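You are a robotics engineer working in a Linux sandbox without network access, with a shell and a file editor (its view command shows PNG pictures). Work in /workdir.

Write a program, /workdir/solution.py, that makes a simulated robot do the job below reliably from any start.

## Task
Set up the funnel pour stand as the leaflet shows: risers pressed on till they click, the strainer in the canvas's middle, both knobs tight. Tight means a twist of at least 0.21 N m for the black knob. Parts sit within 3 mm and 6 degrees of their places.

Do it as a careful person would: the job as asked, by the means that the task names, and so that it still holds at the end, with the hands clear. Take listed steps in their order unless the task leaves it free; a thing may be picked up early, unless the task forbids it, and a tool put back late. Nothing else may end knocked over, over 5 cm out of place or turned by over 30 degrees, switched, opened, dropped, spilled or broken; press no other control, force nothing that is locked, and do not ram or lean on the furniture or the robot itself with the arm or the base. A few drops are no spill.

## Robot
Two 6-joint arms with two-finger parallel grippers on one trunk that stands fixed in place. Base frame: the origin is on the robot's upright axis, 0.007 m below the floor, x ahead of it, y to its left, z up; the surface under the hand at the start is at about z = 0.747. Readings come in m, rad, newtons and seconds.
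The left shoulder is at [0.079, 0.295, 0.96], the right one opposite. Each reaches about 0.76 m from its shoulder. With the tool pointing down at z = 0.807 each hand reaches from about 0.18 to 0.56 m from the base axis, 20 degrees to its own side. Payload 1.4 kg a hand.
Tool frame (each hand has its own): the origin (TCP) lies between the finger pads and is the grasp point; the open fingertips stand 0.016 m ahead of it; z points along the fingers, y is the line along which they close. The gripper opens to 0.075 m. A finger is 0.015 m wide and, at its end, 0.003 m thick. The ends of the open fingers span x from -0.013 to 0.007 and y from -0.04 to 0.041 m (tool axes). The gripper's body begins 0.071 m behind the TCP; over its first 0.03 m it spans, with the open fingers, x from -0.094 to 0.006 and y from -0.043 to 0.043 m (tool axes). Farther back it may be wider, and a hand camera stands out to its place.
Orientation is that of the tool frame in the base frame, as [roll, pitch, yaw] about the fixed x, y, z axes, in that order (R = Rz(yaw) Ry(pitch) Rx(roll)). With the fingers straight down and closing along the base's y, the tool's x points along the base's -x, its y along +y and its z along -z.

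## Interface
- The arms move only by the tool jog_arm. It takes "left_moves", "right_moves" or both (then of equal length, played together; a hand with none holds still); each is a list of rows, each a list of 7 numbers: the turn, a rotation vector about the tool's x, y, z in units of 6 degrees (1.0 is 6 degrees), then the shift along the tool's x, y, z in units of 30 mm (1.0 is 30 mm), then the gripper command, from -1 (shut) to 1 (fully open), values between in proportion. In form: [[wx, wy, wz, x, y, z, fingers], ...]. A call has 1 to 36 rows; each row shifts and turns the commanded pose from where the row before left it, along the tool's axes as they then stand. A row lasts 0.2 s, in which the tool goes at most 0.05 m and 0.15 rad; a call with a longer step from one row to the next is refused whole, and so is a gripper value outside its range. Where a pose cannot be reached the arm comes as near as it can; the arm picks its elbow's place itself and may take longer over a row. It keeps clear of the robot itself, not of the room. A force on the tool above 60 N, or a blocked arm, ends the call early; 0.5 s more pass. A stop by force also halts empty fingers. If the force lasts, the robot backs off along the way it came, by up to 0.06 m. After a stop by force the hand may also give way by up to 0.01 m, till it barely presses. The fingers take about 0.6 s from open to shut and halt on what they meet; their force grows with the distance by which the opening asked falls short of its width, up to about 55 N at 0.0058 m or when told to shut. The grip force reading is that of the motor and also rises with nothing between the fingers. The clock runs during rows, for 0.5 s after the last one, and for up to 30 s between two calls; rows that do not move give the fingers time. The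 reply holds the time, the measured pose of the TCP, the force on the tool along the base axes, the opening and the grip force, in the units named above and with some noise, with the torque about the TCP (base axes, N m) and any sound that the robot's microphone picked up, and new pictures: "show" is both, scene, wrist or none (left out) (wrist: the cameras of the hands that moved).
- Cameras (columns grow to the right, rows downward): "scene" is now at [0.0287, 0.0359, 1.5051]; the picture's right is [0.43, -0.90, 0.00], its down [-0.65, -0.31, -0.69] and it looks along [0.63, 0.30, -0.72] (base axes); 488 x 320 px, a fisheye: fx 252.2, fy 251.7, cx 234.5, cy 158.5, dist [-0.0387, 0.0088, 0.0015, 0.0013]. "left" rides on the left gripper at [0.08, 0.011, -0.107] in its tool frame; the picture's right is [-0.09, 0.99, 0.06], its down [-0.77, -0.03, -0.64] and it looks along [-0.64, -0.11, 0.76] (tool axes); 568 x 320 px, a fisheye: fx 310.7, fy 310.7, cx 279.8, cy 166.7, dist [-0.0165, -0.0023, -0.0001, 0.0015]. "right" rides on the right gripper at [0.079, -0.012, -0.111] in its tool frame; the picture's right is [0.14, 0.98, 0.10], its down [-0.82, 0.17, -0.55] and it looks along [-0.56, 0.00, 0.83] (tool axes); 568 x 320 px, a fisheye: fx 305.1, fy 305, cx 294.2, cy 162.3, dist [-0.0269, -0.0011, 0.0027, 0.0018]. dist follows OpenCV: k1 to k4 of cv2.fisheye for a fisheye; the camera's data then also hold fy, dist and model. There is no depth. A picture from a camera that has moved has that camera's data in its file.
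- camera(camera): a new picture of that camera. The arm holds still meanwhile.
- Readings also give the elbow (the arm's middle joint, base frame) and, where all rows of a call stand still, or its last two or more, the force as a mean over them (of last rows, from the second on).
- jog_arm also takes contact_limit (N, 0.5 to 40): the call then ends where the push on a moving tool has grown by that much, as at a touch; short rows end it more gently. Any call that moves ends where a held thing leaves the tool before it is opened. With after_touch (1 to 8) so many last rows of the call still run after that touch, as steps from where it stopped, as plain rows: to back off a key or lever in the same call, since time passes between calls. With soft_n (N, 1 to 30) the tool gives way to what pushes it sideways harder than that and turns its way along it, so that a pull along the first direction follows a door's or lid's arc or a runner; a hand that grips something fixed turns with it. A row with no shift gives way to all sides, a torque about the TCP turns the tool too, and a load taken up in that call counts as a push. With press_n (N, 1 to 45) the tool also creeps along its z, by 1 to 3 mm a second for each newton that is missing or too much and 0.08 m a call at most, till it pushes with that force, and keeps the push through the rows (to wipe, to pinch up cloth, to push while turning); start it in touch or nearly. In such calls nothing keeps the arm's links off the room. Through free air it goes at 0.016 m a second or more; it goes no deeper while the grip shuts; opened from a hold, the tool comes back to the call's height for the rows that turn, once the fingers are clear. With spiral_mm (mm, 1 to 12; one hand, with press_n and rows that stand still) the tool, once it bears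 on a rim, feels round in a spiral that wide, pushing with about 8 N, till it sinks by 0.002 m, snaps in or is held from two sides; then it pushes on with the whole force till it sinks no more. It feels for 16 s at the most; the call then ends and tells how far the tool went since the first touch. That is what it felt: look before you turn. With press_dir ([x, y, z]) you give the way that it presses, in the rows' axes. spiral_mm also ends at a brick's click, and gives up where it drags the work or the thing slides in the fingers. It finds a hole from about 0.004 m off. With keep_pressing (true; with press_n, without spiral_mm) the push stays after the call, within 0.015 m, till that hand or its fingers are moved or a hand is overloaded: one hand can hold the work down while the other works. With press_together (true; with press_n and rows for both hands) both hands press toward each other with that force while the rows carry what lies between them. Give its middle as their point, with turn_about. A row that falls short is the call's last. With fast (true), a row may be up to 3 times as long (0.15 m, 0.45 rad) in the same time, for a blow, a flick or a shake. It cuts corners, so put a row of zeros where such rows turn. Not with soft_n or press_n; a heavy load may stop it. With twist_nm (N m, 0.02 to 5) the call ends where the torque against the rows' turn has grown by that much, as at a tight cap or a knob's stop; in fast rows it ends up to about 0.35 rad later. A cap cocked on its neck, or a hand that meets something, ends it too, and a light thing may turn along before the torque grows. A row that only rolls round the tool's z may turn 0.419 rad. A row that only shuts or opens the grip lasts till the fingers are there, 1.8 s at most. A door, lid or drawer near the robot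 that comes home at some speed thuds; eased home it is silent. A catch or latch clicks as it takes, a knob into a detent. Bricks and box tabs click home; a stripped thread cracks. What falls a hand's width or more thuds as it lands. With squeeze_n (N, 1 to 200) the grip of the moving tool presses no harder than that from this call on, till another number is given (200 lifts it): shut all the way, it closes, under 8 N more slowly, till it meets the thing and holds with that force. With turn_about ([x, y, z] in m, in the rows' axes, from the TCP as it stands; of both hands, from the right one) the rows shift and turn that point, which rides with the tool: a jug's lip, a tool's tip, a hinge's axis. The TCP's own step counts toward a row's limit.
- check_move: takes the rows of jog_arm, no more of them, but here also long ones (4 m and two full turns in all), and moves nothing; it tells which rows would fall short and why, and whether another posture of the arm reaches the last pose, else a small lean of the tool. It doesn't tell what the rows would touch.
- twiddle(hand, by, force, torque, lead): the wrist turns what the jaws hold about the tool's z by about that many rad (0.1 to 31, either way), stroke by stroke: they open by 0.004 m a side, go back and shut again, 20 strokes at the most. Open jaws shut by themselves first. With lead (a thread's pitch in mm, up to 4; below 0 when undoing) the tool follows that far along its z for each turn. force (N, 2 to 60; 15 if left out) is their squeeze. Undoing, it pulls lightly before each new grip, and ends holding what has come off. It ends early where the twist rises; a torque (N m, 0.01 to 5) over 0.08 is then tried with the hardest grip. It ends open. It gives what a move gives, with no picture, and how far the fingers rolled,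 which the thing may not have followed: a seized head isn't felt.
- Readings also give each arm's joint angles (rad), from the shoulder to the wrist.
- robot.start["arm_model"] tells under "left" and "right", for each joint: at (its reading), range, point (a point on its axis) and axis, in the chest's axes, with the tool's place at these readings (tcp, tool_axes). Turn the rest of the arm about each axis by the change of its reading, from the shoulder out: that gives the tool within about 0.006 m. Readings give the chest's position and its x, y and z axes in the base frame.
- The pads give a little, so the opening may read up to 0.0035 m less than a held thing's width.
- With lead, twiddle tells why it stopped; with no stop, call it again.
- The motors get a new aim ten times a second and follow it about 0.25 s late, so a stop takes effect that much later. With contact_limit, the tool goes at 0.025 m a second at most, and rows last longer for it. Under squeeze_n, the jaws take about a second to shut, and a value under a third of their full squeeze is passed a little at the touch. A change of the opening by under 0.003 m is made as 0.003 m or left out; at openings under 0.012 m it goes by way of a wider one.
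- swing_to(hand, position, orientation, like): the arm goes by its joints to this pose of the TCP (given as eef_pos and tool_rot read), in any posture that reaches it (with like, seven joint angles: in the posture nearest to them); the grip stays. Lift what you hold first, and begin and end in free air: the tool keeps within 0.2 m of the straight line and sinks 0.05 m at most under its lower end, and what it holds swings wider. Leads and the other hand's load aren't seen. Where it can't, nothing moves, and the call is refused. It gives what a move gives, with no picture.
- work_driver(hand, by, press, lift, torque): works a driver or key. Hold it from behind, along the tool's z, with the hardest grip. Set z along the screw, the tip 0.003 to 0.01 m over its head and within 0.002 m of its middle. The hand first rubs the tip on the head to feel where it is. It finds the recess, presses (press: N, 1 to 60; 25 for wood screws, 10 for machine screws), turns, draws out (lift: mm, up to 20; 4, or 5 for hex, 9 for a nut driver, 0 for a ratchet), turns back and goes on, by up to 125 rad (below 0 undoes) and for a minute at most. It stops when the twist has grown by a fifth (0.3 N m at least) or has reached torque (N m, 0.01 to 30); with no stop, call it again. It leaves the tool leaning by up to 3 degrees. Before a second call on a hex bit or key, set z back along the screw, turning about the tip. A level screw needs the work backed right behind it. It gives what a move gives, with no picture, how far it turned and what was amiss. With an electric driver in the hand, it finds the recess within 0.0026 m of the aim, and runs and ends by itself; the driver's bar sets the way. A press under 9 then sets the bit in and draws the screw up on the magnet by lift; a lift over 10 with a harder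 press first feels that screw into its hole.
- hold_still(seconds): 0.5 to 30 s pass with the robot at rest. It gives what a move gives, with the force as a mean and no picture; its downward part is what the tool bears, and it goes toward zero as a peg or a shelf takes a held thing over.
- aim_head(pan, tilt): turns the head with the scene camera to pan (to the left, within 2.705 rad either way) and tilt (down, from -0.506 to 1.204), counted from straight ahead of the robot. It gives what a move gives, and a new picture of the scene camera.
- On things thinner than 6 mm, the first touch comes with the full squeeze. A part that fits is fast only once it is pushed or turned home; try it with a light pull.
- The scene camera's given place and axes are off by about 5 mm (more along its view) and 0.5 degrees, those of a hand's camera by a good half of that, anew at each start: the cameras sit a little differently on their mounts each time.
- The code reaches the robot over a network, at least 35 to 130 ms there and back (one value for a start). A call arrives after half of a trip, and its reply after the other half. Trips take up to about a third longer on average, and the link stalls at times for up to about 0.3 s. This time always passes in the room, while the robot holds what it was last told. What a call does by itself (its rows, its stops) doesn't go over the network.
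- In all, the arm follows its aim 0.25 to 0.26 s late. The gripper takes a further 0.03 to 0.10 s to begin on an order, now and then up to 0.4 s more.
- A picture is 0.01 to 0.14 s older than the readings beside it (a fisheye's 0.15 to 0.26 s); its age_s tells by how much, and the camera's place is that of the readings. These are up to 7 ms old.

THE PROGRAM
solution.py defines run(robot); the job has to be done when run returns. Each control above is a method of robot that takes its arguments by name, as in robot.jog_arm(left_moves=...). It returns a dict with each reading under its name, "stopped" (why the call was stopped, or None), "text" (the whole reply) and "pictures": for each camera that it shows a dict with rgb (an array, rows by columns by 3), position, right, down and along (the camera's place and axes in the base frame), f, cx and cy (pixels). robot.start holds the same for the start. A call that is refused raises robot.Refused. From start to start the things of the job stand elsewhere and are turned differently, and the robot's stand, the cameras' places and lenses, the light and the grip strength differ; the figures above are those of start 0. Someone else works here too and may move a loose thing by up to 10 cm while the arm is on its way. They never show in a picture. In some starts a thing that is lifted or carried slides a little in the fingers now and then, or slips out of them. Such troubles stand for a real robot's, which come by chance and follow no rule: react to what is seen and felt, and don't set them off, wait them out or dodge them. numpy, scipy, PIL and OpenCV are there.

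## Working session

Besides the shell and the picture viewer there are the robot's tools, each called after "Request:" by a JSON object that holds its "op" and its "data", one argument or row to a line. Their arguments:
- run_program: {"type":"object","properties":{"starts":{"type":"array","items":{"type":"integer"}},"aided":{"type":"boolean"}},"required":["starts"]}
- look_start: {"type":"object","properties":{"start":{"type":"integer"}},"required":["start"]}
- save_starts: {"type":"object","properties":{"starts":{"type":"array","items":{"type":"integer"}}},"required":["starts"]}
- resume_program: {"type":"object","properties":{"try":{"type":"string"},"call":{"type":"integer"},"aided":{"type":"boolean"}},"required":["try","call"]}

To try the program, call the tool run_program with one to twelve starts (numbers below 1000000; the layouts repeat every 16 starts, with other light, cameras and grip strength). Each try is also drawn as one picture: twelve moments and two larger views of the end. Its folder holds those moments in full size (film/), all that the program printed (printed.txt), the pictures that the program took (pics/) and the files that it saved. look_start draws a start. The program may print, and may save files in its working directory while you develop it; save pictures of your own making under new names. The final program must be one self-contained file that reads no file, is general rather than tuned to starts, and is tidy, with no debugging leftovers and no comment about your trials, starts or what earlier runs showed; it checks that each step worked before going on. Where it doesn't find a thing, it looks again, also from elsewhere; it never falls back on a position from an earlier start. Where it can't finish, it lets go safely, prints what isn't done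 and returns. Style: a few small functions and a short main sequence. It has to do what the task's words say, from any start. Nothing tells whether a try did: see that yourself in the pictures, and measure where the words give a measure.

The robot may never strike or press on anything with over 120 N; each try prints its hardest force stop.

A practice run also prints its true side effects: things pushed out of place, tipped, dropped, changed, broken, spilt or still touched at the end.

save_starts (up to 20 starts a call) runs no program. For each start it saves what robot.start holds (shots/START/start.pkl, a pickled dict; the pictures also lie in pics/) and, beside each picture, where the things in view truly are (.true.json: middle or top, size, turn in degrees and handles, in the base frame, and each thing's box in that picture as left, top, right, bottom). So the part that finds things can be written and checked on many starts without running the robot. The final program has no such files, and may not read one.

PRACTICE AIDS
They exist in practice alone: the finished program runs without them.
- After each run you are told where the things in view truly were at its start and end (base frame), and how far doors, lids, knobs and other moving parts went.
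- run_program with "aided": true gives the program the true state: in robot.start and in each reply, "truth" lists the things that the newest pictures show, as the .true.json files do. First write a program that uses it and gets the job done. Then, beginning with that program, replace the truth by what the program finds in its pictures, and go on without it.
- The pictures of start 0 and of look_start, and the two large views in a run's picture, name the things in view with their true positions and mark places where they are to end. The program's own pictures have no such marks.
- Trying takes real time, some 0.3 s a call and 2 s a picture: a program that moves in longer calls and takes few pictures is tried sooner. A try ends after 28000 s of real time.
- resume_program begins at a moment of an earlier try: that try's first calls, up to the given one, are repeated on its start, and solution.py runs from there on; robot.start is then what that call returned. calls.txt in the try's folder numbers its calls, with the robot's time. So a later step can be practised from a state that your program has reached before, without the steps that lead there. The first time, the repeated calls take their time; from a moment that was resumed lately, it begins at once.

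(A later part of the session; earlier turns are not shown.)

```bash
cd /workdir && cp -r src /tmp/src_bak7 && wc -l src/*.py && cat src/a_geom.py src/d_arm.py
```

```text
  185 src/a_geom.py
  227 src/b_view.py
  163 src/c_models.py
  265 src/d_arm.py
  261 src/e_bench.py
   97 src/f_plan.py
  228 src/g_hands.py
  230 src/h_steps.py
   83 src/i_main.py
 1739 total
import itertools
from contextlib import suppress
from functools import partial

import cv2
import numpy as np
from scipy.ndimage import maximum_filter
from scipy.optimize import least_squares
from scipy.spatial import ConvexHull
from scipy.spatial.transform import Rotation

cv2.setNumThreads(1)
MM, DEG = 0.001, np.pi / 180
X, Y, Z = np.eye(3)
norm, inv = np.linalg.norm, np.linalg.inv


# ---------------------------------------------------------------- poses

def unit(v):
    return v / np.maximum(norm(v, axis=-1, keepdims=True), 1e-12)


def shift(*offset):
    T = np.eye(4)
    T[:3, 3] = np.ravel(offset)
    return T


def turn(rotvec):
    T = np.eye(4)
    T[:3, :3] = cv2.Rodrigues(np.asarray(rotvec, float))[0]
    return T


def spin(axis, angles):
    """Turns about one axis, for one angle or an array of them."""
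    K = np.zeros((4, 4))
    K[:3, :3] = np.cross(np.eye(3), axis)
    angles = np.asarray(angles)[..., None, None]
    return np.eye(4) + np.sin(angles) * K + (1 - np.cos(angles)) * (K @ K)


def rotvec(T):
    R = T[:3, :3]
    if np.trace(R) > 2.9999:
        return np.array([R[2, 1] - R[1, 2], R[0, 2] - R[2, 0], R[1, 0] - R[0, 1]]) / 2
    return cv2.Rodrigues(np.ascontiguousarray(R))[0].ravel()


def frame(x, y, z, origin=(0, 0, 0)):
    return np.vstack([np.column_stack([x, y, z, origin]), [0, 0, 0, 1]])


def apply(T, points):
    return points @ np.swapaxes(T[..., :3, :3], -1, -2) + (T[:3, 3] if T.ndim == 2 else T[..., None, :3, 3])


def nudged(T, step):
    """T shifted by step[:3] and turned about its own origin by step[3:], both in the outer axes."""
    out = turn(step[3:]) @ T
    out[:3, 3] = T[:3, 3] + step[:3]
    return out


def gap(A, B):
    """The step that nudges A onto B."""
    return np.concatenate([B[:3, 3] - A[:3, 3], rotvec(B[:3, :3] @ A[:3, :3].T)])


def nearest(poses, T):
    return poses[norm(poses - T, axis=(1, 2)).argmin()]


def heading(T):
    """The turn about the vertical that a nearly upright pose has."""
    return spin(Z, np.arctan2(T[1, 0], T[0, 0]))


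def angle(a, b):
    return np.arccos(np.clip(unit(a) @ unit(b), -1, 1))


# ---------------------------------------------------------------- shapes (given in mm)

def box(x, y, z):
    """Corners of a box; each argument is a (low, high) pair or a half width."""
    spans = [(-s, s) if np.isscalar(s) else s for s in (x, y, z)]
    return np.array(list(itertools.product(*spans)), float)


def ring(radius, z, x=0.0, y=0.0, sides=24):
    a = (np.arange(sides) + 0.5) * 2 * np.pi / sides
    return np.column_stack([x + radius * np.cos(a), y + radius * np.sin(a), np.full(sides, z)])


def hole(radius, z, facing=Z, **where):
    rim = ring(radius, z, **where)
    return np.vstack([rim, rim[:1]]), facing


def lathe(*profile, **where):
    return np.vstack([ring(radius, z, **where) for radius, z in profile])


class Shape:
    """A union of convex pieces. Marks are lines (points, outward normal) on it, which count `bold` times; open shells hide nothing."""

    def __init__(self, pieces, marks=(), shells=(), step=4.0, bold=1):
        self.pieces, self.marks, self.planes, edges = pieces, marks, [], []
        for points in [*pieces, *shells]:
            hull = ConvexHull(points)
            self.planes.append(np.unique(hull.equations.round(4), axis=0) * [1, 1, 1, MM])
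            normals = hull.equations[:, :3]
            for face, (corners, others) in enumerate(zip(hull.simplices, hull.neighbors)):
                for k, other in enumerate(others):
                    if other > face and normals[face] @ normals[other] < 0.99999:
                        a, b = points[np.delete(corners, k)]
                        edges.append((a, b, normals[face], normals[other], normals[face] @ normals[other] < 0.6))
        del self.planes[len(pieces):]
        for line, normal in marks:
            edges += [(a, b, normal, normal, True) for a, b in zip(line, line[1:])]
        rows = []
        for a, b, first, second, sharp in edges:
            n = int(np.ceil(norm(b - a) / step - 0.01))
            rows += [[*(a + (b - a) * (i + 0.5) / n) * MM, *(b - a) / n * MM, *first, *second, sharp] for i in range(n)]
        self.points, self.tangents, self.first, self.second, sharp = np.hsplit(np.array(rows), [3, 6, 9, 12])
        self.sharp = sharp[:, 0] > 0
        self.tangents[(self.first == self.second).all(axis=1)] *= bold
        self.corners = np.vstack([*pieces, *shells, *(line for line, _ in marks)]) * MM
        self.centre = (self.corners.max(axis=0) + self.corners.min(axis=0)) / 2
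        self.half = np.ptp(self.corners, axis=0) / 2
        self.radius = norm(self.corners - self.centre, axis=1).max()

    def distance(self, points):
        """Roughly how far each point lies outside."""
        return np.min([(points @ p[:, :3].T + p[:, 3]).max(axis=1) for p in self.planes], axis=0)

    def bottom(self, pose):
        return apply(pose, self.corners)[:, 2].min()

    def hides(self, points, eye, grow=-0.3 * MM):
        out = np.zeros(len(points), bool)
        near = norm(np.cross(unit(points - eye), self.centre - eye), axis=1) < self.radius + 2 * MM
        for p in self.planes if near.any() else ():
            rate = (eye - points[near]) @ p[:, :3].T + 1e-12
            t = (grow - points[near] @ p[:, :3].T - p[:, 3]) / rate
            out[near] |= np.where(rate < 0, t, 0).max(axis=1, initial=0) < np.where(rate > 0, t, 1).min(axis=1, initial=1)
        return out

    def facing(self, eye):
        first, second = (((eye - self.points) * n).sum(axis=1) > 0 for n in (self.first, self.second))
        return np.flatnonzero((first != second) | (self.sharp & first))

    def outline(self, eye):
        """Indices of the edge samples that show from a place."""
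        index = self.facing(eye)
        return index[~self.hides(self.points[index], eye)]


def hidden(obstacles, points, eye):
    """Which points the obstacles (shape, pose) hide from a place."""
    out = np.zeros(len(points), bool)
    for shape, pose in obstacles:
        back = inv(pose)
        out[~out] = shape.hides(apply(back, points[~out]), apply(back, eye), 1.0 * MM)
    return out


def distance(obstacles, points, reach):
    """How far points lie from the nearest obstacle, up to reach."""
    room = np.full(points.shape[:-1], reach)
    x, y, z = np.ascontiguousarray(np.moveaxis(points, -1, 0))
    for shape, pose in obstacles:
        centre, half = apply(pose, shape.centre), abs(pose[:3, :3]) @ shape.half
        near = (abs(x - centre[0]) - half[0] < room) & (abs(y - centre[1]) - half[1] < room) & (z - centre[2] - half[2] < room)
        room[near] = np.minimum(room[near], shape.distance(apply(inv(pose), points[near])))
    return room


def joined(parts, shells=()):
    """One shape made of several (shape, pose)."""
    pieces = [apply(pose, piece * MM) / MM for shape, pose in parts for piece in shape.pieces]
    marks = [(apply(pose, line * MM) / MM, pose[:3, :3] @ normal) for shape, pose in parts for line, normal in shape.marks]
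    return Shape(pieces, marks, shells)


# ---------------------------------------------------------------- the arms

OPEN = 0.075
FRICTION = np.array([6.5, 6, 7, 9, 11, 11]) / 1000  # rad by which a joint's command leads before it moves
LOAD_FRICTION, DROOP = np.array([(0, 46, 32, 60, 60, 0), (0, 10, 27, 0, 0, 0)]) / 1000  # the same, per metre of gravity's lever
PLAY = np.array([3.5, 2.1, 0.6, 1.4, 2.5, 1.5]) / 1000  # rad by which a motor leads its link
STIFFNESS = np.array([80, 80, 80, 10, 10, 10])  # N m per rad of lead
FINENESS = np.array([10, 10, 10, 1, 1, 1])  # of the tool's readings, against those of the joints
NEAR = np.array([0.8 * MM, 0.8 * MM, 2.2 * MM, 0.025, 0.025, 0.012])  # how far off the tool counts as there
LONGEST_LEAD = 0.228  # by which the commanded pose may lie off the tool
# The hand is lifted by the shoulder, by the elbow, or by both while it swings off to its own side.
RAISES = np.array([(0, -0.1, 0, 0.1, 0, 0), (0, 0, -0.12, 0.12, 0, 0), (-0.09, -0.04, -0.03, 0.07, 0, 0)])
OUTLOOKS = np.array([spin(Z, yaw * DEG) @ spin(X, lean * DEG) @ spin(Y, tilt * DEG) @ DOWN
                     for yaw in range(0, 360, 15) for tilt in range(-30, 46, 15) for lean in range(-60, 61, 20)])


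class Failure(Exception):
    """The job can't be finished."""


class Trouble(Failure):
    """A step didn't work; the part's job starts over from a fresh look."""


class Arm:
    """One arm. Joint angles q are as its motors read them; tool poses are where the tool truly is."""

    def __init__(self, robot, name, bench):
        self.robot, self.name, self.bench = robot, name, bench
        self.side = 1 if name == "right" else -1
        self.error, self.q, self.held, self.hold = np.zeros(9), np.zeros(6), None, None
        self.note(robot.start)
        self.aim, self.opening, self.view = self.motors, OPEN, View(robot.start["pictures"][name])
        self.parked = joint_angles(self.side, shift(0.16, -0.54 * self.side, 1.0) @ spin(Z, -1.1 * self.side) @ DOWN)
        self.mount = self.given_mount = inv(self.reading) @ self.view.pose

    def note(self, reply):
        self.reply, self.width = reply, reply[self.name + "_gripper_width"]
        self.bench.clicked |= "snap" in reply["text"]
        roll, pitch, yaw = reply[self.name + "_tool_rot"]
        self.reading = shift(reply[self.name + "_eef_pos"]) @ spin(Z, yaw) @ spin(Y, pitch) @ spin(X, roll)
        coarse = np.delete(reply[self.name + "_joint angles"], 2)
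        slope = self.levers(coarse, (0, 0, 0)) * FINENESS
        self.motors = coarse + np.linalg.solve(slope @ slope.T + np.eye(6), slope @ (gap(links(self.side, coarse)[2], self.reading) * FINENESS))
        self.q = self.q.clip(self.motors - PLAY, self.motors + PLAY)
        if self.held:
            self.held.pose = self.tool @ self.hold

    def frames(self, q):
        return [shift(self.error[6:]) @ link for link in links(self.side, q + self.error[:6])]

    def joints(self, tool):
        return joint_angles(self.side, shift(-self.error[6:]) @ tool) - self.error[:6]

    @property
    def tool(self):
        return self.frames(self.q)[2]

    @property
    def body(self):
        return hand_blockers(self.tool, self.width) + list(zip(LINKS, self.frames(self.q)))

    @property
    def other(self):
        return self.bench.arms[self.side > 0]

    @property
    def away(self):
        return abs(self.q - self.parked).max() < 0.2

    def levers(self, q, point=(-0.044, 0, -0.12)):
        """How a point in the tool's frame (by default the hand's middle) shifts and turns with each joint."""
        *moved, still = links(self.side, q + 1e-5 * np.eye(7, 6))[2] @ shift(point)
        return np.array([gap(still, pose) for pose in moved]) / 1e-5

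    def drag(self, q):
        """The leads that the joints need against friction and against gravity."""
        lever = self.levers(q)[:, 2]
        load = self.held.kind.weight * self.levers(q, apply(self.hold, self.held.kind.shape.centre))[:, 2] if self.held else 0
        return FRICTION + LOAD_FRICTION * abs(lever), DROOP * lever + load / STIFFNESS

    def room(self, q, opening, reach, obstacles, floor, load=np.zeros((0, 4))):
        """The clearance, up to reach, and the radius of each of the arm's balls at joint angles q."""
        forearm, wrist, tool, upper_arm = self.frames(q)
        half = np.multiply.outer(opening, shift(Y / 2) - np.eye(4))
        groups = ((tool, HAND_BALLS), (tool + tool @ half, FINGER_BALLS), (tool - tool @ half, FINGER_BALLS * [1, -1, 1, 1]),
                  (wrist, WRIST_BALLS), (forearm, FOREARM_BALLS), (upper_arm, UPPER_ARM_BALLS), (tool, load))
        centres = np.concatenate([apply(pose, balls[:, :3]) for pose, balls in groups], axis=1)
        radii = np.concatenate([balls[:, 3] for _, balls in groups])
        return np.minimum(distance(obstacles, centres, radii + reach), centres[..., 2] - floor) - radii, radii

    def effort(self, tools, opening, ignore=None):
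        """A cost for each tool pose; infinite where it is out of reach or in something's way."""
        q = self.joints(tools)
        cost = strain(q)
        fine = np.isfinite(cost)
        if fine.any():
            room, radii = self.room(q[fine], np.broadcast_to(opening, cost.shape)[fine], 0.02, self.bench.obstacles(ignore), self.bench.table)
            tight = np.maximum(1 - room / np.minimum(2 * MM + 1.2 * radii, 0.02), 0)
            cost[fine] += np.where(tight.max(axis=1) < 0.96, 4 * tight.max(axis=1) ** 3 + 0.5 * (tight ** 2).sum(axis=1), np.inf)
        return cost

    def jog(self, aims, openings=None, **options):
        """Sends the commanded pose through these joint angles, one row each."""
        poses, openings = links(self.side, np.array([self.aim, *aims]))[2], openings or [self.opening] * len(aims)
        rows = [np.r_[rotvec(step) / (6 * DEG), step[:3, 3] / 0.03, 2 * opening / OPEN - 1].round(9).tolist()
                for step, opening in zip(inv(poses[:-1]) @ poses[1:], openings)]
        self.aim, self.opening = aims[-1], openings[-1]
        for first in range(0, len(rows), 36):
            self.note(self.robot.jog_arm(**{self.name + "_moves": rows[first:first + 36]}, show="none", **options))
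            if self.reply["stopped"]:
                why, self.aim = self.reply["stopped"], self.motors
                self.relax()
                raise Trouble(why)
            if "out of reach" in self.reply["text"]:
                self.relax()
                break
        return self.reply

    def ramp(self, aim, opening, **options):
        """Brings the command to these joint angles, then sets the fingers."""
        aims = np.linspace(self.aim, aim, 2 + int(abs(aim - self.aim).max() / 0.03))[1:]
        self.jog([*aims, aim], [self.opening] * len(aims) + [opening], **options)

    def relax(self):
        """Puts the commanded pose where the tool is."""
        with suppress(self.robot.Refused):
            aim, turned = self.motors, Rotation.from_matrix(self.reading[:3, :3]).as_euler("xyz")
            self.note(self.robot.swing_to(hand=self.name, position=self.reading[:3, 3].tolist(), orientation=turned.tolist(),
                                          like=np.insert(self.q, 2, 0).tolist()))
            self.aim = aim

    def follow(self, path, pace=0.035, **options):
        """Moves through joint angles, at pace metres a row, with each joint's command leading by its friction and load."""
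        aims, here = [self.aim], self.q
        friction, sag = self.drag(here)
        lead = (self.aim - here - sag).clip(-friction - 0.035, friction + 0.035) / friction
        for goal in path:
            sense = np.sign(goal - here) * (abs(goal - here) > 0.0012)
            lead += sense * np.maximum(1 - sense * lead, 0) * np.where(sense * lead > 0.5, 0.4, 1)
            lead[2] *= 1 if sense[2] else 0.5
            for q in np.linspace(here, goal, 2 + int(abs(goal - here).max() / 0.05)):
                friction, sag = self.drag(q)
                aims.append(q + lead * friction + sag)
            here = goal
        aims, self.q = np.array(aims), [self.q, *path][-2]
        poses = links(self.side, aims)[2]
        steps = np.array([gap(a, b) for a, b in zip(poses, poses[1:])])
        along = np.r_[0, np.cumsum(np.maximum(norm(steps[:, :3], axis=1) / pace, norm(steps[:, 3:], axis=1) / min(0.13, 10 * pace)) + 1e-9)]
        marks = along[-1] - np.r_[np.arange(1.0, along[-1])[::-1], 0.4, 0.1, 0, 0]
        return self.jog(np.column_stack([np.interp(marks, along, joint) for joint in aims.T]), **options)

    def move(self, tool, pace=0.02, **options):
        """Moves the tool in a straight line."""
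        step = gap(self.tool, tool)
        parts = np.linspace(0, 1, 2 + int(norm(step[:3]) / 0.03 + norm(step[3:]) / 0.2))[1:]
        return self.follow([self.joints(nudged(self.tool, step * part)) for part in parts], pace, **options)

    def way_to(self, goal, shyness=0.1):
        """The cost and the stops of a low way to joint angles that keeps well clear of everything; shyness is of the other arm."""
        load, obstacles, other = np.zeros((0, 4)), self.bench.obstacles(self.held), self.other.body
        if self.held:
            points = self.held.kind.shape.points
            load = np.insert(apply(self.hold, points[::1 + len(points) // 60]), 3, 2 * MM, axis=1)
        least, best = np.inf, None
        for (up, down), rise in itertools.product(sorted(itertools.product((0, 1, 2, 3, 5, 7), repeat=2), key=sum), RAISES):
            if 0.02 * (up + down) < least:
                vias = [(q + k * rise).clip(JOINT_LOW + 0.04, JOINT_HIGH - 0.04) for q, k in ((self.q, up), (goal, down)) if k]
                path = [self.q, *vias, goal]
                q = np.vstack([np.linspace(a, b, 2 + int(abs(b - a).max() / 0.03))[1:] for a, b in zip(path, path[1:])])
                room, apart = (self.room(q, max(self.width, self.opening), *among, load)[0].min(axis=1)[:-1]
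                               for among in ((0.05, obstacles, self.bench.table), (0.09, other, 0)))
                cost = 0.02 * (up + down) + (np.exp(-np.minimum(room, apart) / 0.007) + shyness * (1 - apart / 0.09) ** 3).sum()
                if cost < least and len(room): ROOM[0] = (up, down, rise[:2], '%.3f %d/%d apart %.3f' % (room.min(), room.argmin(), len(room), apart.min()))
                least, best = min((least, best), (cost, path[1:]), key=lambda way: way[0])
        ROOM[1] = least
        return least, best

    def travel(self, goal):
        """Goes to joint angles; where the other arm bars the way, gives it a wider berth."""
        self.bench.latest = self
        for shyness in 0.1, 2, 30:
            self.follow(self.way_to(goal, shyness)[1])
            if ROOM[1] > 1.5: log("TIGHT", ROOM[1], ROOM[0])
            self.relax()
            if abs(self.q - goal).max() < 0.15:
                return

    def trim(self, tool, near=NEAR):
        """A small move. The big joints go in jerks, so the wrist stands in for them where it can. Tells whether the tool was there already."""
        point = apply(self.hold, self.held.kind.foot) if self.held else 0.01 * Z
        miss, slope = gap(self.tool @ shift(point), tool @ shift(point)) / near, self.levers(self.q, point) / near
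        if abs(miss).max() < 1:
            return True
        for used in (0, 0, 0), (0, 1, 0), (0, 1, 1), (1, 0, 0), (1, 1, 0):
            weighted = slope * np.r_[used, 1, 1, 1][:, None] * [3, 3, 1, 1, 1, 1]
            step = np.linalg.lstsq(weighted.T, miss * [3, 3, 1, 1, 1, 1], rcond=1e-4)[0]
            if abs(miss - step @ slope).max() < 0.9 and abs(step).max() < 0.08:
                self.follow([self.q + step], 0.02)
                break
        else:
            used = (1, 1, 1)
            self.move(tool)
        log("    trim", used, miss * near * 1000, gap(self.tool @ shift(point), tool @ shift(point))[:3] * 1000, (self.aim - self.q - self.drag(self.q)[1]) / self.drag(self.q)[0])
        return False

    def settle(self, tool, near=NEAR):
        return any(self.trim(tool, near) for _ in range(9))

    def touch(self, tool, below, up=Z):
        """Lowers the tool toward a pose, and so far below it, till it bears on something. Returns its height over the pose."""
        heights = [np.inf] * 8
        for _ in range(40):
            heights.append(self.tool[2, 3] - tool[2, 3])
            friction, sag = self.drag(self.q)
            load = (self.aim - self.q - sag - 1.7 * friction)[1]
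            slow, stuck = np.subtract([heights[-4], heights[-9]], heights[-1]) < 1.5 * MM
            if heights[-1] < -below or stuck or load > (-0.002 if slow else 0.01):
                break
            self.trim(shift((heights[-1] - 4 * MM) * up) @ tool, NEAR * [1, 1, 0.5, 2, 2, 2])
        return heights[-1]

    def push(self, base, force=0.0):
        """Pushes the held part down, from joint angles base. Far out, the arm only finds the force by leaning outward too."""
        for slant in np.arange(0, 0.5, 0.02):
            aim = base + self.levers(base, self.hold[:3, 3])[:, :3] @ (slant * self.outward(self.reading[:3, 3]) - Z) * force / STIFFNESS
            if norm(gap(self.reading, links(self.side, aim)[2])[:3]) < LONGEST_LEAD:
                break
        if force: log("  slant", slant)
        self.ramp(aim, self.opening)

    def outward(self, point):
        return unit((point - [0.06, -0.3 * self.side, 0]) * [1, 1, 0])

    def grip(self, opening, squeeze=200):
        """Sets the fingers. The joints' leads are taken off, lest the arm creep on meanwhile."""
        self.ramp(self.motors + self.drag(self.q)[1], min(opening, OPEN), squeeze_n=squeeze)

    def look(self):
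        """A picture from the hand's camera; it also tells how a held part sits in the fingers."""
        view = View(self.robot.camera(camera=self.name)["pictures"][self.name])
        if self.held and self.held.kind is not CANVAS:
            kind, view.pose, view.blockers = self.held.kind, self.mount, hand_blockers(np.eye(4), self.width)
            hold, score = track(view, kind.detail, self.hold, kind.play, 20)
            if score < 0.5:
                slid, other = track(view, kind.detail, self.hold, kind.play, 20, (0, 0, 0.007, 0, 2.5 * kind.play[4], 0))
                hold = slid if other > score + 0.1 else hold
            log("hold", score, gap(self.hold, hold) * 1000)
            self.hold, self.held.pose = hold, self.tool @ hold
        view.pose, view.blockers = self.tool @ self.mount, hand_blockers(self.tool, self.width) + self.other.body
        return view

    def outlooks(self, point, far, slant=0.0, penalty=lambda sights: 0):
        """Joint angles from which the camera sees a point beyond the fingertips, with a cost for each, the best first."""
        sight = unit(0.03 * Z - self.mount[:3, 3])
        tools = np.concatenate([shift(point) @ OUTLOOKS @ shift(-self.mount[:3, 3] - k * far * sight) for k in (1, 1.3, 1.7)])
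        q, sights = self.joints(tools), tools[:, :3, :3] @ sight
        cost = np.repeat([0, 0.8, 2], len(OUTLOOKS)) + 0.15 * abs(q - self.q).max(axis=1)
        cost += (2 + 16 * slant) * (np.arccos(-sights[:, 2]) - slant) ** 2 + penalty(sights)
        best = np.argsort(cost + strain(q))[:600]
        cost = cost[best] + self.effort(shift(-0.02 * Z) @ tools[best], OPEN) / 2 + strain(q[best]) / 2
        order = np.argsort(cost)[:np.isfinite(cost).sum()]
        return q[best][order], cost[order]
```

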